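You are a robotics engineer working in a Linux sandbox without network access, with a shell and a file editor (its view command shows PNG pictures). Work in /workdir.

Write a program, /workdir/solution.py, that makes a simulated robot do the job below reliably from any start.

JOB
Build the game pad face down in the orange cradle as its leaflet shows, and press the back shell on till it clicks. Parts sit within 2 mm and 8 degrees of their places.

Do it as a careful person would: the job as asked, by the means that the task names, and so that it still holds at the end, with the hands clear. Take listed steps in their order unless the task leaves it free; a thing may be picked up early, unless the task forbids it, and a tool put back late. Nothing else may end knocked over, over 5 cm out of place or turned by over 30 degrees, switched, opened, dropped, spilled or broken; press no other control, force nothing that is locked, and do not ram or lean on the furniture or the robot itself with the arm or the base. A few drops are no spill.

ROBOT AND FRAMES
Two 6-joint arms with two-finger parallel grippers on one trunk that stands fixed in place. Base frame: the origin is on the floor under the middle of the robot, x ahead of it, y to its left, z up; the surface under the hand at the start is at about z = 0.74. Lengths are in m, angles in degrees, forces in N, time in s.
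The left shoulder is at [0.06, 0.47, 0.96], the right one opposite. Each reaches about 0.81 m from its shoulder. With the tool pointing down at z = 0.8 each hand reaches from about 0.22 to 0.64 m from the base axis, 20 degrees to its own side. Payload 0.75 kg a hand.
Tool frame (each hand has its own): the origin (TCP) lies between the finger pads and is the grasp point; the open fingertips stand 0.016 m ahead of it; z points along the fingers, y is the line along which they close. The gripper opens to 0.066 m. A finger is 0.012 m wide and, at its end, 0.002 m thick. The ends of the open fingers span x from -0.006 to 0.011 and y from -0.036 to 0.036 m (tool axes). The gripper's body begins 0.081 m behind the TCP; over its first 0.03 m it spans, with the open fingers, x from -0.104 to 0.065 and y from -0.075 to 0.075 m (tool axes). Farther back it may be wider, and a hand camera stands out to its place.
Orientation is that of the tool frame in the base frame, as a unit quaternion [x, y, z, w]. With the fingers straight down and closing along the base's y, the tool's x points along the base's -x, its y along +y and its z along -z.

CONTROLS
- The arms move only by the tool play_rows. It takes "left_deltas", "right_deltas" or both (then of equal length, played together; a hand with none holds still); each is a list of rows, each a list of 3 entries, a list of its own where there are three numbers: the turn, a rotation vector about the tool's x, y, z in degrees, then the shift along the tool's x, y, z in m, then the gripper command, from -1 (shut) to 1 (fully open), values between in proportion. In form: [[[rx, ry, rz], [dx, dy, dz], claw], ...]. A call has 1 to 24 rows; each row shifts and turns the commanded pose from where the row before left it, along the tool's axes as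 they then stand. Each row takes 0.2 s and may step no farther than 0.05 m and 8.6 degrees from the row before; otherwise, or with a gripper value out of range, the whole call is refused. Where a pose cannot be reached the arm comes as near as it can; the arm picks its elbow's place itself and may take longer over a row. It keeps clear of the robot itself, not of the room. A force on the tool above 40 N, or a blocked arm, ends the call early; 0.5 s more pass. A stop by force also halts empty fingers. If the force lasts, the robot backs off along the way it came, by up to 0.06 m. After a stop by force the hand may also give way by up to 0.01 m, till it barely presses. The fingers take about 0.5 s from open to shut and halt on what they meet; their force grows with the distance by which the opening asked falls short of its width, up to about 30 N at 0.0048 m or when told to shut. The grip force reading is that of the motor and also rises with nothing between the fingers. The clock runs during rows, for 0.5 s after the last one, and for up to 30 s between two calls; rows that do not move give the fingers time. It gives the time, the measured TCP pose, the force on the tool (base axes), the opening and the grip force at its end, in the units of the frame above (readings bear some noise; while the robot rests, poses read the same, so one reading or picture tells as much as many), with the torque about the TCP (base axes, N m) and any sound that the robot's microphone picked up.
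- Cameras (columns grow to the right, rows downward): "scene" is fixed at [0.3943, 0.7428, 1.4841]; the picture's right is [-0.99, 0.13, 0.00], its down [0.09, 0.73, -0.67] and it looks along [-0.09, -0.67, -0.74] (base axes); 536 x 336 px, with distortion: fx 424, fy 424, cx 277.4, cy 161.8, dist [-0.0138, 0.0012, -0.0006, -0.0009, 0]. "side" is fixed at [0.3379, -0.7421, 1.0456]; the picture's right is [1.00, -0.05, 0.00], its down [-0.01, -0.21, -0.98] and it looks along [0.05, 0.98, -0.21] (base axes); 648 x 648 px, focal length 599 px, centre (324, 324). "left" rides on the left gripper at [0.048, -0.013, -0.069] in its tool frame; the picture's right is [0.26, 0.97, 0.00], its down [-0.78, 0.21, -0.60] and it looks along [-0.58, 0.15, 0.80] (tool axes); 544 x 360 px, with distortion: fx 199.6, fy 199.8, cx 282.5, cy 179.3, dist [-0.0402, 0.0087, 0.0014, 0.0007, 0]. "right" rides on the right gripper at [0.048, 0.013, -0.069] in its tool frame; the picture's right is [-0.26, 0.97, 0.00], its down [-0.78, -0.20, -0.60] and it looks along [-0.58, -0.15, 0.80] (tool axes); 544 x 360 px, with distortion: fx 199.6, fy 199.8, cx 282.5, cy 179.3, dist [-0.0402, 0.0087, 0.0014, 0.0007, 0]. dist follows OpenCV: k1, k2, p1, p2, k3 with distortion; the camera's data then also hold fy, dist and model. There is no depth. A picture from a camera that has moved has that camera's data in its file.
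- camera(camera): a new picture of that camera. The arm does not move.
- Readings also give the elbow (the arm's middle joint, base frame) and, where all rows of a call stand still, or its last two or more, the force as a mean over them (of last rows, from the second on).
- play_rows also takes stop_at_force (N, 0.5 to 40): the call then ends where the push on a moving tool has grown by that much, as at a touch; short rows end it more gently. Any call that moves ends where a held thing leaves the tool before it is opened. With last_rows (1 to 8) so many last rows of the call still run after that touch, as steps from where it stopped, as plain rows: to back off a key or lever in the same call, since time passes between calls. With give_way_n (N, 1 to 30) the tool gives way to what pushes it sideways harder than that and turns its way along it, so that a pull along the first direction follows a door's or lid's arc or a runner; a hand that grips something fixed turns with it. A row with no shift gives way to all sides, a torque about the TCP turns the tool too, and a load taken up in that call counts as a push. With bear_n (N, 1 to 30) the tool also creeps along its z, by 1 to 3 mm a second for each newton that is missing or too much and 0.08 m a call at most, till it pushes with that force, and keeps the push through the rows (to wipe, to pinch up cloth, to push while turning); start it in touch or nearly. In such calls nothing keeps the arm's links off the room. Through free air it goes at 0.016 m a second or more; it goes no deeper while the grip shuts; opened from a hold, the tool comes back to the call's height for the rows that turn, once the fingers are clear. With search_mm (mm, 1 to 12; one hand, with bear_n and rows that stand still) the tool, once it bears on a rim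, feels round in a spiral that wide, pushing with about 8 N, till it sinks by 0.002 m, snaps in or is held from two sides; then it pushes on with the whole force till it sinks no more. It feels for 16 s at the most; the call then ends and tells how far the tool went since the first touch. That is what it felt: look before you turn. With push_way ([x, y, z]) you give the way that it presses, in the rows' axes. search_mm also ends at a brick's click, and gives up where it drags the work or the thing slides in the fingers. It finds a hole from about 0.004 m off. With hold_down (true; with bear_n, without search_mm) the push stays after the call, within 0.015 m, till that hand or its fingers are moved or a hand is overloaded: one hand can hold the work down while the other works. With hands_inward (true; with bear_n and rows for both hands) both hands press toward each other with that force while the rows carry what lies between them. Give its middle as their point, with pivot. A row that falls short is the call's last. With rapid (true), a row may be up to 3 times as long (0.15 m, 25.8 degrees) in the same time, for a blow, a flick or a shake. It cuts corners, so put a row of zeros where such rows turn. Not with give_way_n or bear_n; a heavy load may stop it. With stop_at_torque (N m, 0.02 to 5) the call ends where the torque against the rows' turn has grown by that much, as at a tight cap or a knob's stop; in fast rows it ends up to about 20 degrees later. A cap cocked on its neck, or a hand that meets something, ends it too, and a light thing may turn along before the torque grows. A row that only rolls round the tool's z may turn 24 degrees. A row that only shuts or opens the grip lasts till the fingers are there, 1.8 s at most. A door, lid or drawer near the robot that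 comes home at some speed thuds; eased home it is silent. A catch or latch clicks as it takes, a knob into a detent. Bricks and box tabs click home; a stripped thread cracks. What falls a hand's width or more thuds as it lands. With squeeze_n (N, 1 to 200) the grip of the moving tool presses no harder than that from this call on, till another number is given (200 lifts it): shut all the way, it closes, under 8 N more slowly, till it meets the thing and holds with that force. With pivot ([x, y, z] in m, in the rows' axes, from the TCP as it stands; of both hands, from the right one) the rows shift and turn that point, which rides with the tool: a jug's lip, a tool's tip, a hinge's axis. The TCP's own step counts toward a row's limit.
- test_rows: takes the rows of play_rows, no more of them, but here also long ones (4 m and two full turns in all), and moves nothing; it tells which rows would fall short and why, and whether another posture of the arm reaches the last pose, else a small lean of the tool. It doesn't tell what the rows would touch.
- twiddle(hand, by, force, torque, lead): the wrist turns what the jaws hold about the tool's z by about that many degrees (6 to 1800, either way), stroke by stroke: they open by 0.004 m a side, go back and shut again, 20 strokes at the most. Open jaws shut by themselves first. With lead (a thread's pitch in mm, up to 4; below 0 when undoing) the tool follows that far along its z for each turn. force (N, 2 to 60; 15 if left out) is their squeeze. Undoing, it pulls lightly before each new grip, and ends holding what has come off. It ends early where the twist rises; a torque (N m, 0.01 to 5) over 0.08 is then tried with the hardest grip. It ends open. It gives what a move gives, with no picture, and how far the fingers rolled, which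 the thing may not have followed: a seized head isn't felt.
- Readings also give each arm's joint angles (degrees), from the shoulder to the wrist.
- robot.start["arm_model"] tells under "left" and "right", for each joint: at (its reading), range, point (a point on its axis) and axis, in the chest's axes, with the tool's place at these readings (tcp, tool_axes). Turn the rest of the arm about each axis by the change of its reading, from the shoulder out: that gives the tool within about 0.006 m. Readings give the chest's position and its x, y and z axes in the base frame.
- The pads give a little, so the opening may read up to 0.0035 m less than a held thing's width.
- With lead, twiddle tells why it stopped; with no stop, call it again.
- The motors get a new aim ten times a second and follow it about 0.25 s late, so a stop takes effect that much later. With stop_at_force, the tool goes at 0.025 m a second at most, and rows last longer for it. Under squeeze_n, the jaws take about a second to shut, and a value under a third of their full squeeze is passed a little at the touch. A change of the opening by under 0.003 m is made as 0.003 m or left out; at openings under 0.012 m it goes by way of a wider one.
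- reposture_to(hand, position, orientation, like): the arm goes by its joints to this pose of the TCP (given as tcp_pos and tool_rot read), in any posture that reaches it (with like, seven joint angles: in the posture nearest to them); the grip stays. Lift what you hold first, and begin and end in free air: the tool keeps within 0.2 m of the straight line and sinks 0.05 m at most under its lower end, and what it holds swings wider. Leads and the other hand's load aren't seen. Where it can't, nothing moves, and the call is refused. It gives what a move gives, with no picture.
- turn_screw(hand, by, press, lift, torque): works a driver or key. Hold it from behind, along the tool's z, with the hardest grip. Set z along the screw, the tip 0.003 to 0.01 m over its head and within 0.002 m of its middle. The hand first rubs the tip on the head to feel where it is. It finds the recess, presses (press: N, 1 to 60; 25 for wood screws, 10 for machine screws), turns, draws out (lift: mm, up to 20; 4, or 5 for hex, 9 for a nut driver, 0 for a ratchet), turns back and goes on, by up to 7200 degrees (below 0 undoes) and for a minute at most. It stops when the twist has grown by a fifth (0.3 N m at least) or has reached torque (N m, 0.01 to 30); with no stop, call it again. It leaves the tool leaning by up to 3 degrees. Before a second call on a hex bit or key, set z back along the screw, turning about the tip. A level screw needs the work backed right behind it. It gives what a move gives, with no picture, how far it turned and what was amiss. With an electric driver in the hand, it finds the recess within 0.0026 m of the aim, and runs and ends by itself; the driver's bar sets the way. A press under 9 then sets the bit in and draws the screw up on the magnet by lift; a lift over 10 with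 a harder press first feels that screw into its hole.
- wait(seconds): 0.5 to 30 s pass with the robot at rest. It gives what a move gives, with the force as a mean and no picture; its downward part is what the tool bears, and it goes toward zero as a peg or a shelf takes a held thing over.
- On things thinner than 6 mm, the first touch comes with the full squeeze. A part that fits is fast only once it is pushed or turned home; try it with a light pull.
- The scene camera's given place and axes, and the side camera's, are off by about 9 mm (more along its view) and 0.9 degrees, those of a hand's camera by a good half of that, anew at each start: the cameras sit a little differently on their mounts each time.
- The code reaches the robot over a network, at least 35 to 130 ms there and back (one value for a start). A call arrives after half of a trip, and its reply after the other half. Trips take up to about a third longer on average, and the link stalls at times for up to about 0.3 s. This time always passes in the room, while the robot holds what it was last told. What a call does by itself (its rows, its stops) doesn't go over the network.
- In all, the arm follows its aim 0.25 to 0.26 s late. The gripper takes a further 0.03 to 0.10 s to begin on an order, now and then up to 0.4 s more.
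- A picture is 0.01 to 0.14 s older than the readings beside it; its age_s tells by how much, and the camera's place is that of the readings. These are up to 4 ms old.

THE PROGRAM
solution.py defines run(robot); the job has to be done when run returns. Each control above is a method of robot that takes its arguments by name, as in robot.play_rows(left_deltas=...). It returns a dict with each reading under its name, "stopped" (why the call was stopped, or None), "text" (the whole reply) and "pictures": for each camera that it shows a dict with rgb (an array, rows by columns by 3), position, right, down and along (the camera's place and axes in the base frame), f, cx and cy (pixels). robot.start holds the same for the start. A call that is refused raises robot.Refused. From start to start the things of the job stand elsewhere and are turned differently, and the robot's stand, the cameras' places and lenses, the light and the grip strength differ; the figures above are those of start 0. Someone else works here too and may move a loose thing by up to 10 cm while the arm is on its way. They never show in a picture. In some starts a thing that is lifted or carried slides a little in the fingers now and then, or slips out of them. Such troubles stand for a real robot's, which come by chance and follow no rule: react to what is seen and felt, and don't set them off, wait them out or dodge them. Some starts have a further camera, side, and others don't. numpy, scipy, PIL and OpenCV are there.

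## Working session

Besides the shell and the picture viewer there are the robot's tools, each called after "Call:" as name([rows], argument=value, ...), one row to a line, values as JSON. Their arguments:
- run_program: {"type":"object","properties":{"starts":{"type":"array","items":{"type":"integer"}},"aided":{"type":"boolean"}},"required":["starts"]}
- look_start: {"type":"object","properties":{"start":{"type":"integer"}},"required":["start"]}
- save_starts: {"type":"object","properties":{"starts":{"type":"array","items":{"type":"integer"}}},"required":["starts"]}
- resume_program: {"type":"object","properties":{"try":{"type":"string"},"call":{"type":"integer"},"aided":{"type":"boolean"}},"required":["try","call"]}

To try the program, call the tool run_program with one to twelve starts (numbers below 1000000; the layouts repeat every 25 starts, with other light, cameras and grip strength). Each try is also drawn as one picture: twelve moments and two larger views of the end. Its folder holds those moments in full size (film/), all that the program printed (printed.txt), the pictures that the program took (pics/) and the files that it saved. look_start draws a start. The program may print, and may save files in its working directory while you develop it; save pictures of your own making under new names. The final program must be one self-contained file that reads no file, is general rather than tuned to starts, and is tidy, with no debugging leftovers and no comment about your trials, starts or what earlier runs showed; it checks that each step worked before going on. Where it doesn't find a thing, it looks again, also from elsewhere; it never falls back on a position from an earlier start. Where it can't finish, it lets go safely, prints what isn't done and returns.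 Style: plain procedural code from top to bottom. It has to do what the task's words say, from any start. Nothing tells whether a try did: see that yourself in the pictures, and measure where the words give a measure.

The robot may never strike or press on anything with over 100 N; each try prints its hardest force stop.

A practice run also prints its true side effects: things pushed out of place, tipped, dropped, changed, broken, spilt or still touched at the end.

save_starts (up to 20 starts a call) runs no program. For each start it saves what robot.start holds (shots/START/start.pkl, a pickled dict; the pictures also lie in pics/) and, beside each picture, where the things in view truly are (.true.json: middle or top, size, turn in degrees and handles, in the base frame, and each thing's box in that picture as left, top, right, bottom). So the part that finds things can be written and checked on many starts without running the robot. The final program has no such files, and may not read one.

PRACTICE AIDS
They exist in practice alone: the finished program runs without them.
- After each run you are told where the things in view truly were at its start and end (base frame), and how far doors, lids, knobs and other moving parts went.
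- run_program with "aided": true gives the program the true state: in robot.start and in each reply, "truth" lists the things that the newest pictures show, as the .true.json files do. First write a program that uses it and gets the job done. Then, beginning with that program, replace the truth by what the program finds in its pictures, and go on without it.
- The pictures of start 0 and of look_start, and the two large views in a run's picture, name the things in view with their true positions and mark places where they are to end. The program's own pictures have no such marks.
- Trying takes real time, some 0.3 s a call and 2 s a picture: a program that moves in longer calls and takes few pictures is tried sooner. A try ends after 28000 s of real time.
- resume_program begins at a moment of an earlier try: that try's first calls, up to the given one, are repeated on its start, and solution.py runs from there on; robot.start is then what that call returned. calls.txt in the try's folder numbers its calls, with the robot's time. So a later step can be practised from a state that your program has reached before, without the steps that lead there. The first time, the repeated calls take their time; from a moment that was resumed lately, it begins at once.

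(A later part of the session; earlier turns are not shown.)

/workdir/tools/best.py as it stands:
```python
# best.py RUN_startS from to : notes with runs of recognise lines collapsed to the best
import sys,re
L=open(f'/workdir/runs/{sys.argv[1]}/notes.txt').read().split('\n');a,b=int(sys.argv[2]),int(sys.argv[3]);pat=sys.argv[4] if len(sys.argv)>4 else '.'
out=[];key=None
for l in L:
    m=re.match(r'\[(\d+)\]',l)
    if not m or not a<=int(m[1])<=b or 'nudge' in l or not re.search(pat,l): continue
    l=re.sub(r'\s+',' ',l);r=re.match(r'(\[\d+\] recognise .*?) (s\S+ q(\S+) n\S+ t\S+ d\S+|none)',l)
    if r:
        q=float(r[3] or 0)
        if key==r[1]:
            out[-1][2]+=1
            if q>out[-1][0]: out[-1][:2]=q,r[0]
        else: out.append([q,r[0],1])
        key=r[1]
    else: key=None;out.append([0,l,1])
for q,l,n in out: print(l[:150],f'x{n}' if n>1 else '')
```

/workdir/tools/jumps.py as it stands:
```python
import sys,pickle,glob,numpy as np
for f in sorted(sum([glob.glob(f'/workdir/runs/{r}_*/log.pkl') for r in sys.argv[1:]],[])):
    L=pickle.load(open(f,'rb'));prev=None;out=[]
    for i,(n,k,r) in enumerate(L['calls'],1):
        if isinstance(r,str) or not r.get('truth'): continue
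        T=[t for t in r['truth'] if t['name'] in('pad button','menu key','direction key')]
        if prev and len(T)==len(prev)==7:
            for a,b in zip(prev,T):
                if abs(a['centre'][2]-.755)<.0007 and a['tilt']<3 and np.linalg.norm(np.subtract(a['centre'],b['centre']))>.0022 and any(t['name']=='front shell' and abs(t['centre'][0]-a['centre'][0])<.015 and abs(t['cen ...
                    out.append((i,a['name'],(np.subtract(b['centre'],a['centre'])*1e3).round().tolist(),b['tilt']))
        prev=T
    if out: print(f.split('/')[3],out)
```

Call:
run_program(starts=[400,401,402,403,404,405,406,407,408,409,410,313], aided=true)

```text
start 400: the program ran to its end; ended at 609 s after 422 calls; force stops 0; side effects: none; picture: runs/029_start400/film.png
truly, at the start (base frame, m): front shell middle [0.373, 0.131, 0.752], turned -89.0 degrees; direction key middle [0.48, 0.376, 0.747], turned 54.0 degrees; pad button middle [0.243, 0.045, 0.747], turned 41.0 degrees; pad button middle [0.535, 0.14, 0.747], turned -109.0 degrees; pad button middle [0.576, -0.074, 0.747], turned 21.0 degrees; pad button middle [0.291, -0.179, 0.747], turned 47.0 degrees; menu key middle [0.542, -0.031, 0.747], turned 83.0 degrees; menu key middle [0.336, 0.267, 0.747], turned 60.0 degrees; direction contact pad middle [0.382, 0.313, 0.742], turned -91.0 degrees; button contact pad middle [0.254, 0.179, 0.748], turned -77.0 degrees; menu contact pad middle [0.304, 0.068, 0.742], turned -69.0 degrees; pad circuit board middle [0.275, -0.066, 0.753], turned -83.0 degrees; back shell middle [0.375, -0.085, 0.748], turned -76.0 degrees; pink cloth middle [0.466, 0.483, 0.759], its own corners [[0.438, 0.445, 0.741], [0.393, 0.515, 0.76], [0.396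, 0.458, 0.757], [0.597, 0.42, 0.757]], 23% lying open; clock oscillator middle [0.415, -0.275, 0.751], turned -90.0 degrees; program chip middle [0.47, -0.275, 0.749], turned -90.0 degrees
truly, at the end (base frame, m): front shell middle [0.463, 0.036, 0.763], turned -90.0 degrees; direction key middle [0.462, -0.009, 0.755], turned -90.0 degrees; pad button middle [0.472, 0.091, 0.755], turned 127.0 degrees; pad button middle [0.473, 0.071, 0.755], turned -121.0 degrees; pad button middle [0.452, 0.091, 0.755], turned 34.0 degrees; pad button middle [0.453, 0.071, 0.755], turned -166.0 degrees; menu key middle [0.452, 0.045, 0.755], turned 90.0 degrees; menu key middle [0.451, 0.026, 0.755], turned 90.0 degrees; direction contact pad middle [0.462, -0.009, 0.765], turned 90.0 degrees; button contact pad middle [0.462, 0.081, 0.765], turned 90.0 degrees; menu contact pad middle [0.457, 0.036, 0.765], turned -90.0 degrees; pad circuit board middle [0.462, 0.035, 0.772], turned -90.0 degrees; back shell middle [0.463, 0.036, 0.774], turned -90.0 degrees; memory module middle [0.36, -0.435, 0.757], turned -90.0 degrees; memory module middle [0.415, -0.435, 0.757], turned -90.0 degrees; relay middle [0.415, -0.34, 0.758], turned -90.0 degrees
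The game pad is built and its back shell has clicked home.

start 401: the program ran to its end; ended at 1213 s after 482 calls; force stops 1, the hardest at 40 N; side effects: none; picture: runs/029_start401/film.png
truly, at the start (base frame, m): front shell middle [0.358, 0.082, 0.752], turned -96.0 degrees; direction key middle [0.479, 0.237, 0.747], turned -80.0 degrees; pad button middle [0.227, -0.079, 0.747], turned 67.0 degrees; pad button middle [0.455, 0.12, 0.747], turned -156.0 degrees; pad button middle [0.354, -0.24, 0.747], turned 46.0 degrees; pad button middle [0.513, -0.125, 0.747], turned -52.0 degrees; menu key middle [0.323, 0.219, 0.747], turned 103.0 degrees; menu key middle [0.557, 0.007, 0.747], turned 53.0 degrees; direction contact pad middle [0.263, 0.099, 0.75], turned -70.0 degrees; button contact pad middle [0.279, 0.027, 0.75], turned -87.0 degrees; menu contact pad middle [0.247, -0.031, 0.742], turned -111.0 degrees; pad circuit board middle [0.265, -0.186, 0.753], turned -73.0 degrees; back shell middle [0.358, -0.111, 0.748], turned 88.0 degrees; pink cloth middle [0.466, 0.383, 0.759], its own corners [[0.438, 0.345, 0.741], [0.393, 0.415, 0.76], [0.396, 0.358, 0.757], [0.597, 0.32, 0.757]], 23% lying open; clock oscillator middle [0.415, -0.375, 0.751], turned -90.0 degrees; program chip middle [0.47, -0.375, 0.749], turned -90.0 degrees
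truly, at the end (base frame, m): front shell middle [0.463, -0.064, 0.763], turned -90.0 degrees; direction key middle [0.464, -0.109, 0.755], turned -90.0 degrees; pad button middle [0.474, -0.01, 0.755], turned -85.0 degrees; pad button middle [0.474, -0.03, 0.755], turned -85.0 degrees; pad button middle [0.456, 0.008, 0.761], turned -86.0 degrees; pad button middle [0.454, -0.03, 0.755], turned -66.0 degrees; menu key middle [0.453, -0.074, 0.755], turned -90.0 degrees; menu key middle [0.453, -0.055, 0.755], turned 90.0 degrees; direction contact pad middle [0.263, 0.099, 0.75], turned -70.0 degrees; button contact pad middle [0.279, 0.027, 0.75], turned -87.0 degrees; menu contact pad middle [0.247, -0.031, 0.742], turned -111.0 degrees; pad circuit board middle [0.265, -0.186, 0.753], turned -73.0 degrees; back shell middle [0.358, -0.111, 0.748], turned 88.0 degrees; relay middle [0.415, -0.44, 0.758], turned -90.0 degrees; memory module middle [0.36, -0.535, 0.757], turned -90.0 degrees; clock oscillator middle [0.415, -0.375, 0.751], turned -90.0 degrees
The game pad is not finished. Not fitted: white button, menu contact pad, direction contact pad, button contact pad, circuit board, back shell

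start 402: the program ran to its end; ended at 789 s after 509 calls; force stops 0; side effects: none; picture: runs/029_start402/film.png
truly, at the start (base frame, m): front shell middle [0.391, 0.059, 0.752], turned -91.0 degrees; direction key middle [0.294, 0.199, 0.747], turned 86.0 degrees; pad button middle [0.283, -0.276, 0.747], turned -124.0 degrees; pad button middle [0.571, -0.028, 0.747], turned 9.0 degrees; pad button middle [0.332, 0.135, 0.747], turned -47.0 degrees; pad button middle [0.547, 0.04, 0.747], turned 56.0 degrees; menu key middle [0.496, 0.182, 0.747], turned -68.0 degrees; menu key middle [0.367, 0.17, 0.747], turned 17.0 degrees; direction contact pad middle [0.278, 0.1, 0.75], turned -80.0 degrees; button contact pad middle [0.261, 0.032, 0.75], turned -102.0 degrees; menu contact pad middle [0.323, 0.041, 0.742], turned -94.0 degrees; pad circuit board middle [0.278, -0.161, 0.753], turned -95.0 degrees; back shell middle [0.362, -0.204, 0.748], turned -85.0 degrees; clock oscillator middle [0.415, -0.375, 0.751], turned -90.0 degrees; pink cloth middle [0.466, 0.383, 0.759], its own corners [[0.438, 0.344, 0.741], [0.393, 0.415, 0.76], [0.396, 0.357, 0.757], [0.597, 0.319, 0.757]], 23% lying open; program chip middle [0.47, -0.375, 0.749], turned -90.0 degrees
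truly, at the end (base frame, m): front shell middle [0.463, -0.065, 0.763], turned -90.0 degrees; direction key middle [0.462, -0.11, 0.755], turned 90.0 degrees; pad button middle [0.473, -0.01, 0.755], turned 118.0 degrees; pad button middle [0.473, -0.03, 0.755], turned 34.0 degrees; pad button middle [0.452, -0.01, 0.755], turned 66.0 degrees; pad button middle [0.453, -0.03, 0.755], turned 52.0 degrees; menu key middle [0.451, -0.075, 0.755], turned -90.0 degrees; menu key middle [0.451, -0.056, 0.755], turned -90.0 degrees; direction contact pad middle [0.463, -0.11, 0.765], turned -90.0 degrees; button contact pad middle [0.463, -0.02, 0.765], turned 90.0 degrees; menu contact pad middle [0.458, -0.065, 0.765], turned -90.0 degrees; pad circuit board middle [0.462, -0.065, 0.772], turned -90.0 degrees; back shell middle [0.463, -0.065, 0.774], turned -90.0 degrees; memory module middle [0.36, -0.535, 0.757], turned -90.0 degrees; clock oscillator middle [0.415, -0.375, 0.751], turned -90.0 degrees; contact cleaner can middle [0.283, 0.615, 0.792], turned -90.0 degrees
The game pad is built and its back shell has clicked home.

start 403: the program ran to its end; ended at 633 s after 432 calls; force stops 0; side effects: none; picture: runs/029_start403/film.png
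truly, at the start (base frame, m): front shell middle [0.437, 0.163, 0.752], turned -103.0 degrees; direction key middle [0.592, -0.025, 0.747], turned 121.0 degrees; pad button middle [0.28, 0.04, 0.747], turned 29.0 degrees; pad button middle [0.445, -0.175, 0.747], turned -163.0 degrees; pad button middle [0.612, 0.033, 0.747], turned 21.0 degrees; pad button middle [0.59, 0.114, 0.747], turned -19.0 degrees; menu key middle [0.563, -0.112, 0.747], turned 34.0 degrees; menu key middle [0.536, 0.183, 0.747], turned -168.0 degrees; direction contact pad middle [0.301, 0.25, 0.742], turned -77.0 degrees; button contact pad middle [0.335, 0.178, 0.748], turned -105.0 degrees; menu contact pad middle [0.336, 0.071, 0.748], turned -96.0 degrees; pad circuit board middle [0.311, -0.062, 0.753], turned -88.0 degrees; back shell middle [0.401, -0.061, 0.748], turned -84.0 degrees; clock oscillator middle [0.465, -0.275, 0.751], turned -90.0 degrees; relay middle [0.465, -0.34, 0.758], turned -90.0 degrees; program chip middle [0.52, -0.275, 0.749], turned -90.0 degrees
truly, at the end (base frame, m): front shell middle [0.513, 0.035, 0.763], turned -90.0 degrees; direction key middle [0.513, -0.01, 0.755], turned 90.0 degrees; pad button middle [0.523, 0.09, 0.755], turned -30.0 degrees; pad button middle [0.523, 0.07, 0.755], turned 43.0 degrees; pad button middle [0.503, 0.09, 0.755], turned 38.0 degrees; pad button middle [0.503, 0.071, 0.755], turned -21.0 degrees; menu key middle [0.502, 0.045, 0.755], turned -90.0 degrees; menu key middle [0.502, 0.026, 0.755], turned 90.0 degrees; direction contact pad middle [0.513, -0.01, 0.765], turned 90.0 degrees; button contact pad middle [0.513, 0.08, 0.765], turned -90.0 degrees; menu contact pad middle [0.508, 0.035, 0.765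], turned -90.0 degrees; pad circuit board middle [0.513, 0.035, 0.772], turned -90.0 degrees; back shell middle [0.513, 0.035, 0.774], turned -90.0 degrees; memory module middle [0.41, -0.435, 0.757], turned -90.0 degrees; memory module middle [0.465, -0.435, 0.757], turned -90.0 degrees; relay middle [0.465, -0.34, 0.758], turned -90.0 degrees
The game pad is built and its back shell has clicked home.

start 404: the program ran to its end; ended at 761 s after 508 calls; force stops 0; side effects: none; picture: runs/029_start404/film.png
truly, at the start (base frame, m): front shell middle [0.443, 0.17, 0.752], turned -94.0 degrees; direction key middle [0.614, -0.145, 0.747], turned 80.0 degrees; pad button middle [0.557, -0.231, 0.747], turned -65.0 degrees; pad button middle [0.605, -0.05, 0.747], turned 147.0 degrees; pad button middle [0.39, -0.282, 0.747], turned -73.0 degrees; pad button middle [0.541, 0.094, 0.747], turned -74.0 degrees; menu key middle [0.279, 0.11, 0.747], turned -136.0 degrees; menu key middle [0.628, 0.13, 0.747], turned 43.0 degrees; direction contact pad middle [0.356, 0.125, 0.746], turned -73.0 degrees; button contact pad middle [0.326, 0.035, 0.75], turned -71.0 degrees; menu contact pad middle [0.418, -0.013, 0.742], turned -66.0 degrees; pad circuit board middle [0.305, -0.166, 0.753], turned -97.0 degrees; back shell middle [0.42, -0.14, 0.748], turned -79.0 degrees; pink cloth middle [0.516, 0.383, 0.759], its own corners [[0.488, 0.344, 0.741], [0.443, 0.415, 0.76], [0.446, 0.357, 0.757], [0.647, 0.319, 0.757]], 23% lying open; contact cleaner can middle [0.333, 0.615, 0.792], turned -90.0 degrees
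truly, at the end (base frame, m): front shell middle [0.513, -0.065, 0.763], turned -90.0 degrees; direction key middle [0.513, -0.111, 0.755], turned 90.0 degrees; pad button middle [0.523, -0.01, 0.755], turned 23.0 degrees; pad button middle [0.523, -0.03, 0.755], turned 177.0 degrees; pad button middle [0.503, -0.01, 0.755], turned 17.0 degrees; pad button middle [0.503, -0.03, 0.755], turned -20.0 degrees; menu key middle [0.502, -0.056, 0.755], turned -90.0 degrees; menu key middle [0.502, -0.075, 0.755], turned 91.0 degrees; direction contact pad middle [0.513, -0.11, 0.765], turned 90.0 degrees; button contact pad middle [0.513, -0.02, 0.765], turned -90.0 degrees; menu contact pad middle [0.508, -0.065, 0.765], turned -90.0 degrees; pad circuit board middle [0.513, -0.065, 0.772], turned -90.0 degrees; back shell middle [0.513, -0.065, 0.774], turned -90.0 degrees; contact cleaner can middle [0.333, 0.615, 0.792], turned -90.0 degrees; memory module middle [0.41, -0.535, 0.757], turned -90.0 degrees; relay middle [0.465, -0.44, 0.758], turned -90.0 degrees
The game pad is built and its back shell has clicked home.

start 405: the program ran to its end; ended at 734 s after 494 calls; force stops 0; side effects: none; picture: runs/029_start405/film.png
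truly, at the start (base frame, m): front shell middle [0.408, 0.095, 0.752], turned -88.0 degrees; direction key middle [0.511, 0.219, 0.747], turned 161.0 degrees; pad button middle [0.478, 0.159, 0.747], turned 6.0 degrees; pad button middle [0.347, -0.184, 0.747], turned -23.0 degrees; pad button middle [0.588, -0.01, 0.747], turned 59.0 degrees; pad button middle [0.62, -0.046, 0.747], turned 71.0 degrees; menu key middle [0.346, 0.267, 0.747], turned 76.0 degrees; menu key middle [0.481, 0.277, 0.747], turned 54.0 degrees; direction contact pad middle [0.324, 0.215, 0.749], turned -88.0 degrees; button contact pad middle [0.414, 0.223, 0.742], turned -84.0 degrees; menu contact pad middle [0.321, 0.12, 0.75], turned -64.0 degrees; pad circuit board middle [0.321, -0.061, 0.753], turned -97.0 degrees; back shell middle [0.428, -0.117, 0.748], turned -87.0 degrees; clock oscillator middle [0.465, -0.275, 0.751], turned -90.0 degrees; program chip middle [0.52, -0.275, 0.749], turned -90.0 degrees; relay middle [0.465, -0.34, 0.758], turned -90.0 degrees
truly, at the end (base frame, m): front shell middle [0.513, 0.035, 0.763], turned -90.0 degrees; direction key middle [0.513, -0.009, 0.755], turned 90.0 degrees; pad button middle [0.523, 0.091, 0.755], turned -141.0 degrees; pad button middle [0.522, 0.071, 0.755], turned 104.0 degrees; pad button middle [0.503, 0.091, 0.755], turned -103.0 degrees; pad button middle [0.502, 0.07, 0.755], turned -123.0 degrees; menu key middle [0.501, 0.026, 0.755], turned 90.0 degrees; menu key middle [0.502, 0.045, 0.755], turned 90.0 degrees; direction contact pad middle [0.512, -0.01, 0.765], turned 91.0 degrees; button contact pad middle [0.512, 0.08, 0.765], turned 90.0 degrees; menu contact pad middle [0.508, 0.035, 0.765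], turned -90.0 degrees; pad circuit board middle [0.513, 0.035, 0.772], turned -90.0 degrees; back shell middle [0.513, 0.035, 0.774], turned -90.0 degrees; memory module middle [0.41, -0.435, 0.757], turned -90.0 degrees; memory module middle [0.465, -0.435, 0.757], turned -90.0 degrees; relay middle [0.465, -0.34, 0.758], turned -90.0 degrees
The game pad is built and its back shell has clicked home.

start 406: the program ran to its end; ended at 596 s after 412 calls; force stops 0; side effects: none; picture: runs/029_start406/film.png
truly, at the start (base frame, m): front shell middle [0.535, 0.232, 0.752], turned 21.0 degrees; direction key middle [0.468, 0.078, 0.747], turned -91.0 degrees; pad button middle [0.383, -0.275, 0.747], turned 61.0 degrees; pad button middle [0.54, -0.142, 0.747], turned 48.0 degrees; pad button middle [0.578, -0.097, 0.747], turned 46.0 degrees; pad button middle [0.225, -0.093, 0.747], turned 88.0 degrees; menu key middle [0.224, 0.028, 0.747], turned -74.0 degrees; menu key middle [0.537, -0.003, 0.747], turned -136.0 degrees; direction contact pad middle [0.369, 0.004, 0.742], turned -74.0 degrees; button contact pad middle [0.297, 0.027, 0.748], turned -95.0 degrees; menu contact pad middle [0.254, -0.037, 0.747], turned -100.0 degrees; pad circuit board middle [0.274, -0.167, 0.753], turned -89.0 degrees; back shell middle [0.362, -0.127, 0.748], turned -76.0 degrees; clock oscillator middle [0.415, -0.375, 0.751], turned -90.0 degrees; program chip middle [0.47, -0.375, 0.749], turned -90.0 degrees; relay middle [0.415, -0.44, 0.758], turned -90.0 degrees
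truly, at the end (base frame, m): front shell middle [0.463, -0.065, 0.763], turned -90.0 degrees; direction key middle [0.462, -0.111, 0.755], turned 90.0 degrees; pad button middle [0.472, -0.01, 0.755], turned -175.0 degrees; pad button middle [0.472, -0.03, 0.755], turned 66.0 degrees; pad button middle [0.452, -0.01, 0.755], turned 61.0 degrees; pad button middle [0.453, -0.03, 0.755], turned -49.0 degrees; menu key middle [0.452, -0.075, 0.755], turned 90.0 degrees; menu key middle [0.452, -0.056, 0.755], turned -91.0 degrees; direction contact pad middle [0.463, -0.11, 0.765], turned -90.0 degrees; button contact pad middle [0.463, -0.02, 0.765], turned -90.0 degrees; menu contact pad middle [0.458, -0.065, 0.765], turned -91.0 degrees; pad circuit board middle [0.462, -0.065, 0.772], turned -90.0 degrees; back shell middle [0.463, -0.065, 0.774], turned -90.0 degrees; relay middle [0.415, -0.44, 0.758], turned -90.0 degrees; memory module middle [0.36, -0.535, 0.757], turned -90.0 degrees; clock oscillator middle [0.415, -0.375, 0.751], turned -90.0 degrees
The game pad is built and its back shell has clicked home.

start 407: the program ran to its end; ended at 584 s after 411 calls; force stops 0; side effects: none; picture: runs/029_start407/film.png
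truly, at the start (base frame, m): front shell middle [0.351, 0.159, 0.752], turned 19.0 degrees; direction key middle [0.486, -0.361, 0.747], turned -176.0 degrees; pad button middle [0.209, -0.279, 0.747], turned 162.0 degrees; pad button middle [0.566, -0.163, 0.747], turned -123.0 degrees; pad button middle [0.311, -0.388, 0.747], turned -110.0 degrees; pad button middle [0.583, -0.205, 0.747], turned 19.0 degrees; menu key middle [0.463, 0.038, 0.747], turned 32.0 degrees; menu key middle [0.56, -0.11, 0.747], turned -171.0 degrees; direction contact pad middle [0.357, -0.013, 0.742], turned -128.0 degrees; button contact pad middle [0.359, -0.115, 0.742], turned -96.0 degrees; menu contact pad middle [0.261, -0.094, 0.748], turned -93.0 degrees; pad circuit board middle [0.258, -0.282, 0.753], turned -91.0 degrees; back shell middle [0.346, -0.256, 0.748], turned 94.0 degrees; pink cloth middle [0.466, 0.283, 0.759], its own corners [[0.438, 0.245, 0.741], [0.393, 0.315, 0.76], [0.396, 0.258, 0.757], [0.597, 0.22, 0.757]], 23% lying open; clock oscillator middle [0.415, -0.475, 0.751], turned -90.0 degrees; program chip middle [0.47, -0.475, 0.749], turned -90.0 degrees
truly, at the end (base frame, m): front shell middle [0.463, -0.165, 0.763], turned -90.0 degrees; direction key middle [0.463, -0.21, 0.755], turned -90.0 degrees; pad button middle [0.472, -0.11, 0.755], turned 68.0 degrees; pad button middle [0.473, -0.13, 0.755], turned -147.0 degrees; pad button middle [0.452, -0.11, 0.755], turned -32.0 degrees; pad button middle [0.453, -0.13, 0.755], turned 26.0 degrees; menu key middle [0.451, -0.175, 0.755], turned -90.0 degrees; menu key middle [0.451, -0.156, 0.755], turned 90.0 degrees; direction contact pad middle [0.462, -0.21, 0.765], turned 90.0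 degrees; button contact pad middle [0.463, -0.12, 0.765], turned 90.0 degrees; menu contact pad middle [0.458, -0.165, 0.765], turned -89.0 degrees; pad circuit board middle [0.463, -0.165, 0.772], turned -90.0 degrees; back shell middle [0.463, -0.165, 0.774], turned 90.0 degrees; contact cleaner can middle [0.283, 0.515, 0.792], turned -90.0 degrees; grease pot middle [0.283, 0.577, 0.765], turned -90.0 degrees; clock oscillator middle [0.415, -0.475, 0.751], turned -90.0 degrees
The game pad is built and its back shell has clicked home.

start 408: the program ran to its end; ended at 1003 s after 651 calls; force stops 1, the hardest at 40 N; side effects: none; picture: runs/029_start408/film.png
truly, at the start (base frame, m): front shell middle [0.357, 0.136, 0.752], turned -90.0 degrees; direction key middle [0.225, 0.027, 0.747], turned -83.0 degrees; pad button middle [0.411, -0.103, 0.747], turned -120.0 degrees; pad button middle [0.49, 0.28, 0.747], turned -167.0 degrees; pad button middle [0.433, -0.179, 0.747], turned 5.0 degrees; pad button middle [0.545, -0.111, 0.747], turned -160.0 degrees; menu key middle [0.469, -0.096, 0.747], turned 31.0 degrees; menu key middle [0.504, 0.165, 0.747], turned -179.0 degrees; direction contact pad middle [0.311, 0.295, 0.742], turned -118.0 degrees; button contact pad middle [0.263, 0.14, 0.749], turned -94.0 degrees; menu contact pad middle [0.278, 0.07, 0.749], turned -96.0 degrees; pad circuit board middle [0.281, -0.08, 0.753], turned -91.0 degrees; back shell middle [0.353, -0.065, 0.748], turned -90.0 degrees; clock oscillator middle [0.415, -0.275, 0.751], turned -90.0 degrees; program chip middle [0.47, -0.275, 0.749], turned -90.0 degrees; relay middle [0.415, -0.34, 0.758], turned -90.0 degrees
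truly, at the end (base frame, m): front shell middle [0.463, 0.036, 0.763], turned -90.0 degrees; direction key middle [0.462, -0.009, 0.755], turned 90.0 degrees; pad button middle [0.472, 0.091, 0.755], turned -44.0 degrees; pad button middle [0.472, 0.071, 0.755], turned -127.0 degrees; pad button middle [0.452, 0.09, 0.755], turned -158.0 degrees; pad button middle [0.452, 0.071, 0.755], turned -104.0 degrees; menu key middle [0.452, 0.045, 0.755], turned 91.0 degrees; menu key middle [0.452, 0.026, 0.755], turned 90.0 degrees; direction contact pad middle [0.462, -0.009, 0.765], turned 90.0 degrees; button contact pad middle [0.462, 0.081, 0.765], turned 90.0 degrees; menu contact pad middle [0.457, 0.036, 0.765], turned -90.0 degrees; pad circuit board middle [0.462, 0.036, 0.772], turned -90.0 degrees; back shell middle [0.463, 0.036, 0.774], turned -90.0 degrees; memory module middle [0.36, -0.435, 0.757], turned -90.0 degrees; memory module middle [0.415, -0.435, 0.757], turned -90.0 degrees; relay middle [0.415, -0.34, 0.758], turned -90.0 degrees
The game pad is built and its back shell has clicked home.

start 409: the program ran to its end; ended at 683 s after 458 calls; force stops 0; side effects: none; picture: runs/029_start409/film.png
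truly, at the start (base frame, m): front shell middle [0.431, 0.213, 0.752], turned -134.0 degrees; direction key middle [0.569, 0.162, 0.747], turned 116.0 degrees; pad button middle [0.342, -0.074, 0.747], turned 4.0 degrees; pad button middle [0.577, 0.045, 0.747], turned 65.0 degrees; pad button middle [0.561, -0.104, 0.747], turned -88.0 degrees; pad button middle [0.542, -0.265, 0.747], turned -11.0 degrees; menu key middle [0.602, 0.229, 0.747], turned 141.0 degrees; menu key middle [0.495, -0.207, 0.747], turned -45.0 degrees; direction contact pad middle [0.365, 0.057, 0.742], turned -116.0 degrees; button contact pad middle [0.293, 0.099, 0.748], turned -89.0 degrees; menu contact pad middle [0.26, -0.011, 0.742], turned -82.0 degrees; pad circuit board middle [0.246, -0.161, 0.75], turned -90.0 degrees; back shell middle [0.35, -0.2, 0.748], turned -96.0 degrees; clock oscillator middle [0.415, -0.375, 0.751], turned -90.0 degrees; program chip middle [0.47, -0.375, 0.749], turned -90.0 degrees; pink cloth middle [0.466, 0.383, 0.759], its own corners [[0.438, 0.344, 0.741], [0.393, 0.415, 0.76], [0.396, 0.357, 0.757], [0.597, 0.319, 0.757]], 23% lying open
truly, at the end (base frame, m): front shell middle [0.463, -0.065, 0.763], turned -90.0 degrees; direction key middle [0.462, -0.111, 0.755], turned 90.0 degrees; pad button middle [0.473, -0.01, 0.755], turned -102.0 degrees; pad button middle [0.472, -0.031, 0.755], turned -83.0 degrees; pad button middle [0.452, -0.01, 0.755], turned -88.0 degrees; pad button middle [0.453, -0.03, 0.755], turned 100.0 degrees; menu key middle [0.452, -0.075, 0.755], turned 90.0 degrees; menu key middle [0.452, -0.056, 0.755], turned 90.0 degrees; direction contact pad middle [0.463, -0.111, 0.765], turned 90.0 degrees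; button contact pad middle [0.463, -0.02, 0.765], turned -90.0 degrees; menu contact pad middle [0.458, -0.066, 0.765], turned -90.0 degrees; pad circuit board middle [0.462, -0.065, 0.772], turned -90.0 degrees; back shell middle [0.463, -0.065, 0.774], turned 90.0 degrees; relay middle [0.415, -0.44, 0.758], turned -90.0 degrees; memory module middle [0.36, -0.535, 0.757], turned -90.0 degrees; clock oscillator middle [0.415, -0.375, 0.751], turned -90.0 degrees
The game pad is built and its back shell has clicked home.

start 410: the program ran to its end; ended at 675 s after 462 calls; force stops 0; side effects: none; picture: runs/029_start410/film.png
truly, at the start (base frame, m): front shell middle [0.365, 0.12, 0.752], turned -84.0 degrees; direction key middle [0.503, 0.241, 0.747], turned 47.0 degrees; pad button middle [0.547, -0.167, 0.747], turned 11.0 degrees; pad button middle [0.473, 0.186, 0.747], turned 175.0 degrees; pad button middle [0.538, -0.095, 0.747], turned -76.0 degrees; pad button middle [0.499, -0.12, 0.747], turned -124.0 degrees; menu key middle [0.56, 0.156, 0.747], turned -169.0 degrees; menu key middle [0.403, 0.353, 0.747], turned 153.0 degrees; direction contact pad middle [0.336, 0.258, 0.742], turned -112.0 degrees; button contact pad middle [0.286, 0.165, 0.742], turned -85.0 degrees; menu contact pad middle [0.255, 0.057, 0.747], turned -93.0 degrees; pad circuit board middle [0.248, -0.063, 0.751], turned -88.0 degrees; back shell middle [0.358, -0.09, 0.748], turned 84.0 degrees; clock oscillator middle [0.415, -0.275, 0.751], turned -90.0 degrees; program chip middle [0.47, -0.275, 0.749], turned -90.0 degrees; relay middle [0.415, -0.34, 0.758], turned -90.0 degrees
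truly, at the end (base frame, m): front shell middle [0.463, 0.035, 0.763], turned -90.0 degrees; direction key middle [0.463, -0.01, 0.755], turned -90.0 degrees; pad button middle [0.473, 0.09, 0.755], turned 140.0 degrees; pad button middle [0.473, 0.071, 0.755], turned 87.0 degrees; pad button middle [0.453, 0.09, 0.755], turned -116.0 degrees; pad button middle [0.453, 0.07, 0.755], turned -70.0 degrees; menu key middle [0.452, 0.045, 0.755], turned -90.0 degrees; menu key middle [0.452, 0.026, 0.755], turned -90.0 degrees; direction contact pad middle [0.463, -0.009, 0.765], turned 90.0 degrees; button contact pad middle [0.463, 0.08, 0.765], turned 90.0 degrees; menu contact pad middle [0.458, 0.035, 0.765], turned -90.0 degrees; pad circuit board middle [0.463, 0.036, 0.772], turned -90.0 degrees; back shell middle [0.463, 0.035, 0.774], turned 90.0 degrees; memory module middle [0.36, -0.435, 0.757], turned -90.0 degrees; memory module middle [0.415, -0.435, 0.757], turned -90.0 degrees; relay middle [0.415, -0.34, 0.758], turned -90.0 degrees
The game pad is built and its back shell has clicked home.

start 313: the program ran to its end; ended at 522 s after 380 calls; force stops 0; side effects: none; picture: runs/029_start313/film.png
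truly, at the start (base frame, m): front shell middle [0.355, 0.13, 0.752], turned -79.0 degrees; direction key middle [0.358, 0.373, 0.747], turned -156.0 degrees; pad button middle [0.551, -0.134, 0.747], turned 45.0 degrees; pad button middle [0.54, 0.06, 0.747], turned -138.0 degrees; pad button middle [0.485, 0.223, 0.747], turned -123.0 degrees; pad button middle [0.483, -0.112, 0.747], turned 178.0 degrees; menu key middle [0.426, 0.156, 0.747], turned 35.0 degrees; menu key middle [0.48, 0.278, 0.747], turned 13.0 degrees; direction contact pad middle [0.358, 0.314, 0.742], turned -87.0 degrees; button contact pad middle [0.249, 0.161, 0.742], turned -90.0 degrees; menu contact pad middle [0.272, 0.038, 0.748], turned -80.0 degrees; pad circuit board middle [0.267, -0.093, 0.753], turned -85.0 degrees; back shell middle [0.374, -0.083, 0.748], turned -85.0 degrees; clock oscillator middle [0.415, -0.275, 0.751], turned -90.0 degrees; program chip middle [0.47, -0.275, 0.749], turned -90.0 degrees; relay middle [0.415, -0.34, 0.758], turned -90.0 degrees
truly, at the end (base frame, m): front shell middle [0.463, 0.035, 0.763], turned -90.0 degrees; direction key middle [0.463, -0.009, 0.755], turned -89.0 degrees; pad button middle [0.472, 0.09, 0.755], turned 163.0 degrees; pad button middle [0.472, 0.07, 0.755], turned -150.0 degrees; pad button middle [0.453, 0.09, 0.755], turned -144.0 degrees; pad button middle [0.452, 0.07, 0.755], turned -132.0 degrees; menu key middle [0.452, 0.045, 0.755], turned -90.0 degrees; menu key middle [0.451, 0.026, 0.755], turned -92.0 degrees; direction contact pad middle [0.462, -0.009, 0.765], turned 90.0 degrees; button contact pad middle [0.462, 0.08, 0.765], turned -90.0 degrees; menu contact pad middle [0.457, 0.035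, 0.765], turned -90.0 degrees; pad circuit board middle [0.462, 0.035, 0.772], turned -90.0 degrees; back shell middle [0.463, 0.035, 0.774], turned -90.0 degrees; memory module middle [0.36, -0.435, 0.757], turned -90.0 degrees; memory module middle [0.415, -0.435, 0.757], turned -90.0 degrees; relay middle [0.415, -0.34, 0.758], turned -90.0 degrees
The game pad is built and its back shell has clicked home.
```

```bash
cd /workdir && export OMP_NUM_THREADS=1 OPENBLAS_NUM_THREADS=1; python tools/sum.py 029 | cut -c1-520
```

```text
029_start313 otwp firkey@40:cgr seckey@69:cgr ora@118:cDcg whi@186:<moved188>cg pur@212:cgr bac@352:cgp(snap)p | [380] real 671.15 cpu 81.78
029_start400 otwp fro@16:cgrrr whi@169:cgrrrrrgrrrrrgrrrrrgrrrr pur@241:cgrr menpad@273:cgrrr dirpad@309:cgr bac@393:cgpp(snap)p | [422] real 815.34 cpu 73.33
029_start401 otwp fro@16:csg seckey@65:cDcg dir@112:<moved116>cDcsg tea@204:cgr whi@234:cgrrr pur@262:cg<no295><nopick307><nopick319><nopick334><nopick349><nopick370><moved377><nopick391><nopick401><nopick417><moved429><nopick442><force460><nopick460><nopick480> | [482] real 1537.14 cpu 516.43
029_start402 otwp fro@16:cgr firkey@44:cg<no71>cgrr seckey@108:cDcgrrr dir@155:cDcg tea@222:cgr pur@277:cgr menpad@307:cgr dirpad@335:cgr bac@415:csssgrrrrrsgrrrrrsgrrrrrsgrrrrrsDcg<no498>p(snap)p | [509] real 1332.42 cpu 127.79
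029_start403 otwp firkey@40:cDcg seckey@86:cgrrrrrgrrr ora@153:cgrr tea@185:cDcg whi@234:csg butpad@348:cgrr bac@402:cgp(snap)p | [432] real 779.39 cpu 82.22
029_start404 otwp fro@16:c<force25><LOST25>cDcg firkey@72:cgrrr seckey@98:<moved104>cDcg tea@211:cgrrrr whi@245:cgr menpad@308:cgrr dirpad@341:cDcg butpad@389:cgrrrrrgrrrrr cir@431:c<force441><LOST441>cg bac@474:cg<no496>pp(snap)p | [508] real 937.82 cpu 107.40
029_start405 otwp fro@16:cgrrrr firkey@46:cgr seckey@76:cgr ora@128:cgrrrrrg tea@166:cDcgrr whi@216:cDcgr pur@266:cDcg menpad@314:cgrrr dirpad@344:cgrr bac@465:cgpp(snap)p | [494] real 891.73 cpu 99.32
029_start406 otwp fro@16:csgr dir@92:cDcgrrrr ora@146:cgrrrr menpad@252:cDcsgrrrr dirpad@299:cgr butpad@327:cgrrrr bac@380:cg<no400>pp(snap)p | [412] real 794.00 cpu 92.82
029_start407 otwp fro@16:cDcg firkey@56:cgrr tea@165:<moved167>cg bac@382:cgp(snap)p | [411] real 710.42 cpu 77.99
029_start408 otwp firkey@41:cD<moved63>cg<no92>cgrrrrr<force129><LOST129><no137>cD<moved167><moved176>cD<moved202><moved209>cgr ora@290:<moved295><moved303><moved312><moved362>cg whi@418:cD<moved441>cgr pur@472:cgr menpad@505:cgr butpad@566:<force577>cg bac@620:cgp(snap)p | [651] real 1121.43 cpu 155.96
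029_start409 otwp firkey@39:cgr seckey@66:cDcg dir@109:csDcg tea@186:<moved192>cg dirpad@306:cDcg butpad@355:cgrr cir@386:cDcg bac@425:cg<no447>p(snap)p | [458] real 821.05 cpu 95.78
029_start410 otwp fro@16:cgrrrr firkey@44:<moved46>cg dir@100:cgrrr ora@127:cDcg whi@197:csDcg pur@243:cgrrrr menpad@278:cDcg cir@386:cDcgrrr bac@431:cg<no451>p(snap)p | [462] real 872.39 cpu 99.66
```

```bash
cd /workdir && export OMP_NUM_THREADS=1 OPENBLAS_NUM_THREADS=1; python tools/best.py 029_start401 245 335 | grep -v none | cut -c1-200; python tools/jumps.py 029; cat tools/hist.py
```

```text
[246] track white button s1.00 q0.48 n37 t0.01 d0.11 [ 0.17 -3.73 -1.1 0.48 0.25 -1.29] 
[248] track front shell s0.89 q0.56 n940 t0.02 d0.16 [ 0.29 0.2 0. 0. 0.28 -0.06] 
[248] track white button s0.97 q0.76 n37 t0.01 d0.11 [-0.55 -2. 1.01 0.39 0.12 0.04] 
[250] track front shell s0.82 q0.52 n893 t0.02 d0.15 [ 0.24 0.24 -0.03 0.18 0.55 -0.07] 
[250] track white button s0.97 q0.70 n37 t0.01 d0.11 [-0.39 0.21 -0.71 -0.41 -0.14 -0.44] 
[252] at gate [ 0.03 -0.24 0.32 -0.09 -0.68 15.64] TRUE [454, -10, 770] y-51 t0 
[253] lower [-0.14 -0.68 0.21 2.28 -0.81 12.74] [-1.4, -1.7, 3.0] 
[254] rub [ 0.32 0.2 -0.07 -1.39 1.31 11.8 ] [1.4, 1.0, -3.1] 
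[255] rub [ 0.06 0.08 0.15 -2.46 1.43 11.62] [4.4, 4.4, -2.8] 
[256] rub [ 0.1 -0.09 -0.09 -0.4 0.6 10.47] [-1.2, -1.6, 0.7] 
[257] lower [ 0.08 0.07 -0.1 -0.71 0.73 6.65] [-5.6, -5.3, 1.2] 
[262] track front shell s0.84 q0.51 n869 t0.02 d0.16 [-0.23 -0.11 0.1 -0.44 -0.45 -0.15] 
[262] track white button s1.00 q0.86 n61 t0.02 d0.19 [-0.64 -0.4 0.27 0.42 -0.25 0.83] 
[262] RESULT white button True [ 0.36 0.05 0.05 0.06 -0.22 0.37] TRUE [452, -10, 755] y-54 t0 
[262] ===== purple button t 397.50 
[262] plan purple button right (0, 0, 13.4, 0, 15) lean 10 tilt 0 cost 0.47 spot None q [ 39. 51. 68. -5. 53. -153.] 
[265] recognise purple button s1.00 q0.68 n85 t0.01 d0.14 x2
[265] plan purple button right (0, 0, 13.4, 0, 15) lean 10 tilt 0 cost 0.19 spot None q [ 39. 51. 68. -5. 53. -152.] 
[268] track purple button s1.00 q0.56 n67 t0.02 d0.15 [ 0.01 0.08 0.6 1.94 -0.23 2.74] 
[268] plan purple button right (0, 0, 13.4, 0, 15) lean 10 tilt 0 cost 0.19 spot None q [ 39. 51. 68. -5. 53. -152.] 
[270] track purple button s0.73 q0.25 n62 t0.01 d0.12 [-0.06 -0.22 -2.75 -0.61 0.12 -0.83] 
[272] closed 13.80 of 15.00 force 33.40 [-3.5, -3.6, 0.8] 
[274] track front shell s0.84 q0.50 n878 t0.02 d0.15 [ 0.39 -0.03 -0.03 -0.2 -0.2 -0.38] 
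[274] track purple button s0.95 q0.42 n35 t0.00 d0.11 [ 0.99 5.31 -1.21 -2.9 0.27 -3.05] 
[276] track front shell s0.91 q0.54 n928 t0.02 d0.14 [ 0.04 0.01 -0.04 -0.05 -0.31 0.09] 
[276] track purple button s0.68 q0.43 n26 t0.01 d0.11 [ 1.8 2.51 0.44 -0.1 0.65 -3.55] 
[278] track front shell s0.91 q0.54 n938 t0.02 d0.13 [-0. 0.01 -0.01 0.42 0.22 0. ] 
[278] track purple button s0.80 q0.24 n32 t0.01 d0.11 [-2.62 -1.96 0.08 1.79 -0.51 -0.31] 
[281] at gate [ 0.13 0.08 0.05 -0.45 0.32 14.19] TRUE [452, -30, 768] y-64 t0 
[282] lower [-0.11 0.14 -0.09 -0.7 -0.15 9.16] [-4.0, -5.1, 0.5] 
[283] lower [-0.11 0.13 -0.09 -0.45 -0.71 7.56] [-3.5, -5.1, 1.1] 
[288] track front shell s0.73 q0.38 n729 t0.02 d0.13 [ 0.94 -0.03 0.22 -0.6 0.69 0.49] 
[288] track purple button s0.97 q0.67 n65 t0.01 d0.15 [-3.04 0.1 -0.58 0.32 0.94 2.68] 
[288] RESULT purple button True [-0.24 -0.28 -0.09 -0.09 -0.04 0.61] TRUE [453, -30, 755] y-66 t0 
[291] track front shell s0.78 q0.43 n739 t0.02 d0.17 [-0.47 0.37 0.13 0.41 0.34 -1.26] 
[291] track first menu key s1.00 q0.84 n54 t0.02 d0.17 [ 1.41 -0.28 -1.59 0.37 -0.03 1.02] 
[291] track second menu key s1.00 q0.89 n54 t0.02 d0.17 [ 1.17 -1.56 -1.42 0.5 -0.14 0.48] 
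[291] track direction key s0.83 q0.63 n45 t0.02 d0.18 [-0.08 -0.05 -0.27 0.11 0.04 0.5 ] 
[291] track orange button s0.98 q0.60 n53 t0.03 d0.19 [ 3.39 1.28 0.58 0.2 -0.37 2.25] 
[291] track teal button s1.00 q0.59 n54 t0.01 d0.18 [5.51 0.85 1.27 0.13 0.77 1.36] 
[291] track purple button s0.95 q0.50 n53 t0.01 d0.17 [ 3.09 0.67 1.14 -0.19 0.12 0.65] 
[291] REVIEW True ['white button'] 
[293] track front shell s0.88 q0.51 n869 t0.02 d0.17 [-0.03 -0.09 -0.07 0.56 -0.24 0.38] 
[293] track white button s0.37 q0.17 n23 t0.00 d0.15 [-10.6 -3.3 1.98 0.12 0.89 -2.02] 
[293] track white button s0.36 q0.24 n31 t0.13 d0.14 [ 4.54 -2.52 1.95 0.69 2.35 -1.1 ] 
[295] track front shell s0.94 q0.59 n927 t0.02 d0.15 [ 0.48 0.16 -0.13 0.12 -0.05 -0.1 ] 
[295] track white button s0.53 q0.19 n25 t0.02 d0.17 [ -1.8 -12.85 4.56 0.11 1.59 -2.39] 
[295] RESULT white button unseen TRUE [453, 7, 761] y-83 t81 
[297] track front shell s0.90 q0.57 n908 t0.02 d0.18 [ 0.04 0.13 -0.04 0.3 -0.1 -0.57] 
[297] recognise white button s0.82 q0.61 n60 t0.01 d0.20 x18
[297] plan white button right (0, 0, 13.4, 0, 15) lean 68 tilt 83 cost 8.57 spot (array([ 0.48, -0.19]), 100) q [50. 51. 65. 1. 42. 42.] 
[299] track front shell s0.89 q0.50 n860 t0.02 d0.16 [-0.16 -0.29 -0.15 0.45 0.14 -0.2 ] 
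[299] recognise white button s0.87 q0.58 n90 t0.01 d0.14 x9
[299] plan white button right (0, 0, 13.4, 0, 15) lean 278 tilt 82 cost 28.76 spot (array([ 0.3 , -0.04]), 100) q [ 48. 63. 40. 9. 70. -144.] 
[303] track front shell s0.72 q0.35 n729 t0.02 d0.15 [-0.25 -0.19 -0.03 0.58 -0.17 0.26] 
[303] track white button s0.74 q0.49 n141 t0.01 d0.13 [-1.21 -0.36 -6.43 0.48 -0.08 -1.63] 
[303] plan white button right (0, 0, 13.4, 0, 15) lean 278 tilt 82 cost 33.28 spot (array([ 0.3 , -0.04]), 100) q [ 47. 62. 43. 12. 67. -146.] 
[305] track front shell s0.77 q0.35 n780 t0.02 d0.12 [ 0.25 -0.06 -0.01 -0.38 0.36 0.91] 
[305] track white button s0.54 q0.34 n141 t0.01 d0.11 [-5.49 2.38 -0.25 -0.35 0.63 0.19] 
[307] FAILED PICK 
[308] plan white button right (0, 0, 13.4, 0, 15) lean 68 tilt 79 cost 34.79 spot (array([ 0.48, -0.19]), 100) q [49. 56. 57. 4. 51. 39.] 
[311] track front shell s0.74 q0.39 n728 t0.02 d0.15 [-0.37 0.01 -0.06 -0.7 0.59 -0.34] 
[311] recognise white button s0.91 q0.74 n86 t0.01 d0.14 x9
[311] plan white button right (0, 0, 13.4, 0, 15) lean 278 tilt 82 cost 32.36 spot (array([ 0.3 , -0.04]), 100) q [ 48. 61. 45. 12. 65. -146.] 
[315] track front shell s0.74 q0.37 n728 t0.02 d0.14 [-0.4 -0.06 -0.11 -0.3 -0.08 0.11] 
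[315] track white button s0.74 q0.43 n143 t0.01 d0.13 [-0.81 -0.82 -1.47 0.11 -0.2 -1.36] 
[315] plan white button right (0, 0, 13.4, 0, 15) lean 278 tilt 82 cost 35.28 spot (array([ 0.3 , -0.04]), 100) q [ 47. 61. 45. 13. 66. -146.] 
[317] track front shell s0.78 q0.36 n776 t0.02 d0.12 [ 0.29 -0.12 -0.02 0.22 0.3 -0.19] 
[317] track white button s0.62 q0.33 n153 t0.01 d0.11 [-5.45 0.1 13.08 0.13 0.11 0.28] 
[319] FAILED PICK 
[320] plan white button left (0, 0, 13.4, 0, 15) lean 34 tilt 79 cost 35.59 spot None q [-64. 63. 53. 51. 66. -92.] 
[324] track front shell s0.93 q0.70 n873 t0.03 d0.16 [-0.44 -0.02 0.03 0.01 -0.47 -0.7 ] 
[324] recognise white button s0.92 q0.77 n104 t0.01 d0.14 x9
[324] plan white button right (0, 0, 13.4, 0, 15) lean 82 tilt 87 cost 36.02 spot (array([ 0.32, -0.04]), 100) q [47. 57. 53. 14. 56. 30.] 
[327] track front shell s0.92 q0.53 n897 t0.02 d0.15 [ 0.15 -0.1 -0.02 -0.41 0.25 -0.13] 
[327] track white button s0.88 q0.60 n133 t0.02 d0.14 [ -3.94 -1.78 -41.03 0.64 2.06 0.74] 
[327] recognise white button s0.88 q0.61 n127 t0.02 d0.14 x9
[327] plan white button right (0, 0, 13.4, 0, 15) lean 278 tilt 86 cost 36.47 spot (array([ 0.3 , -0.04]), 100) q [ 48. 58. 51. 9. 60. -144.] 
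[330] track front shell s0.85 q0.41 n840 t0.02 d0.15 [-0.28 -0.1 0.08 -0.34 -0.3 0.2 ] 
[330] track white button s0.68 q0.40 n135 t0.01 d0.13 [-2.49 -0.35 -4.46 -1.24 -0.39 -0.73] 
[330] plan white button right (0, 0, 13.4, 0, 15) lean 278 tilt 85 cost 34.47 spot (array([ 0.3 , -0.04]), 100) q [ 48. 59. 50. 11. 60. -146.] 
[332] track front shell s0.64 q0.28 n620 t0.02 d0.12 [ 0.12 -0.04 -0.07 0.24 0.22 -0.08] 
[332] track white button s0.71 q0.41 n166 t0.01 d0.11 [-3.44 -0.54 3.48 -0.26 -0.28 0.04] 
[334] FAILED PICK 
[335] plan white button right (0, 0, 13.4, 0, 15) lean 306 tilt 83 cost 35.38 spot (array([ 0.5 , -0.24]), 0) q [ 55. 49. 76. -26. 29. -110.] 
029_start401 [(254, 'pad button', [-1.0, 0.0, 2.0], 1), (254, 'pad button', [-1.0, 0.0, 2.0], 1), (254, 'menu key', [0.0, -1.0, 2.0], 1), (282, 'pad button', [2.0, 14.0, 9.0], 47)]
029_start404 [(237, 'pad button', [-1.0, 0.0, 2.0], 3), (491, 'pad button', [1.0, 2.0, 0.0], 0)]
029_start405 [(333, 'menu key', [-1.0, 0.0, 2.0], 3)]
029_start407 [(218, 'direction key', [-1.0, -2.0, 0.0], 0)]
029_start408 [(113, 'menu key', [0.0, -1.0, 10.0], 1)]
029_start410 [(272, 'direction key', [2.0, -1.0, 0.0], 0), (318, 'menu key', [-2.0, 1.0, 2.0], 1)]
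# hist.py RUN_startS name [from to]: changes of the true poses of things of that name
import sys,pickle,numpy as np
L=pickle.load(open(f'/workdir/runs/{sys.argv[1]}/log.pkl','rb'));last=None
a,b=(int(sys.argv[3]),int(sys.argv[4])) if len(sys.argv)>3 else (0,1e9)
for i,(n,k,r) in enumerate(L['calls'],1):
    if isinstance(r,str) or not a<=i<=b: continue
    T=[(t['name'][:10],[round(x*1e3) for x in t['centre']],t['tilt']) for t in r.get('truth') or [] if any(s in t['name'] for s in sys.argv[2].replace('_',' ').split(','))]
    if T!=last: print(i,n,[t for t in T if not last or t not in last],len(T))
    last=T
```

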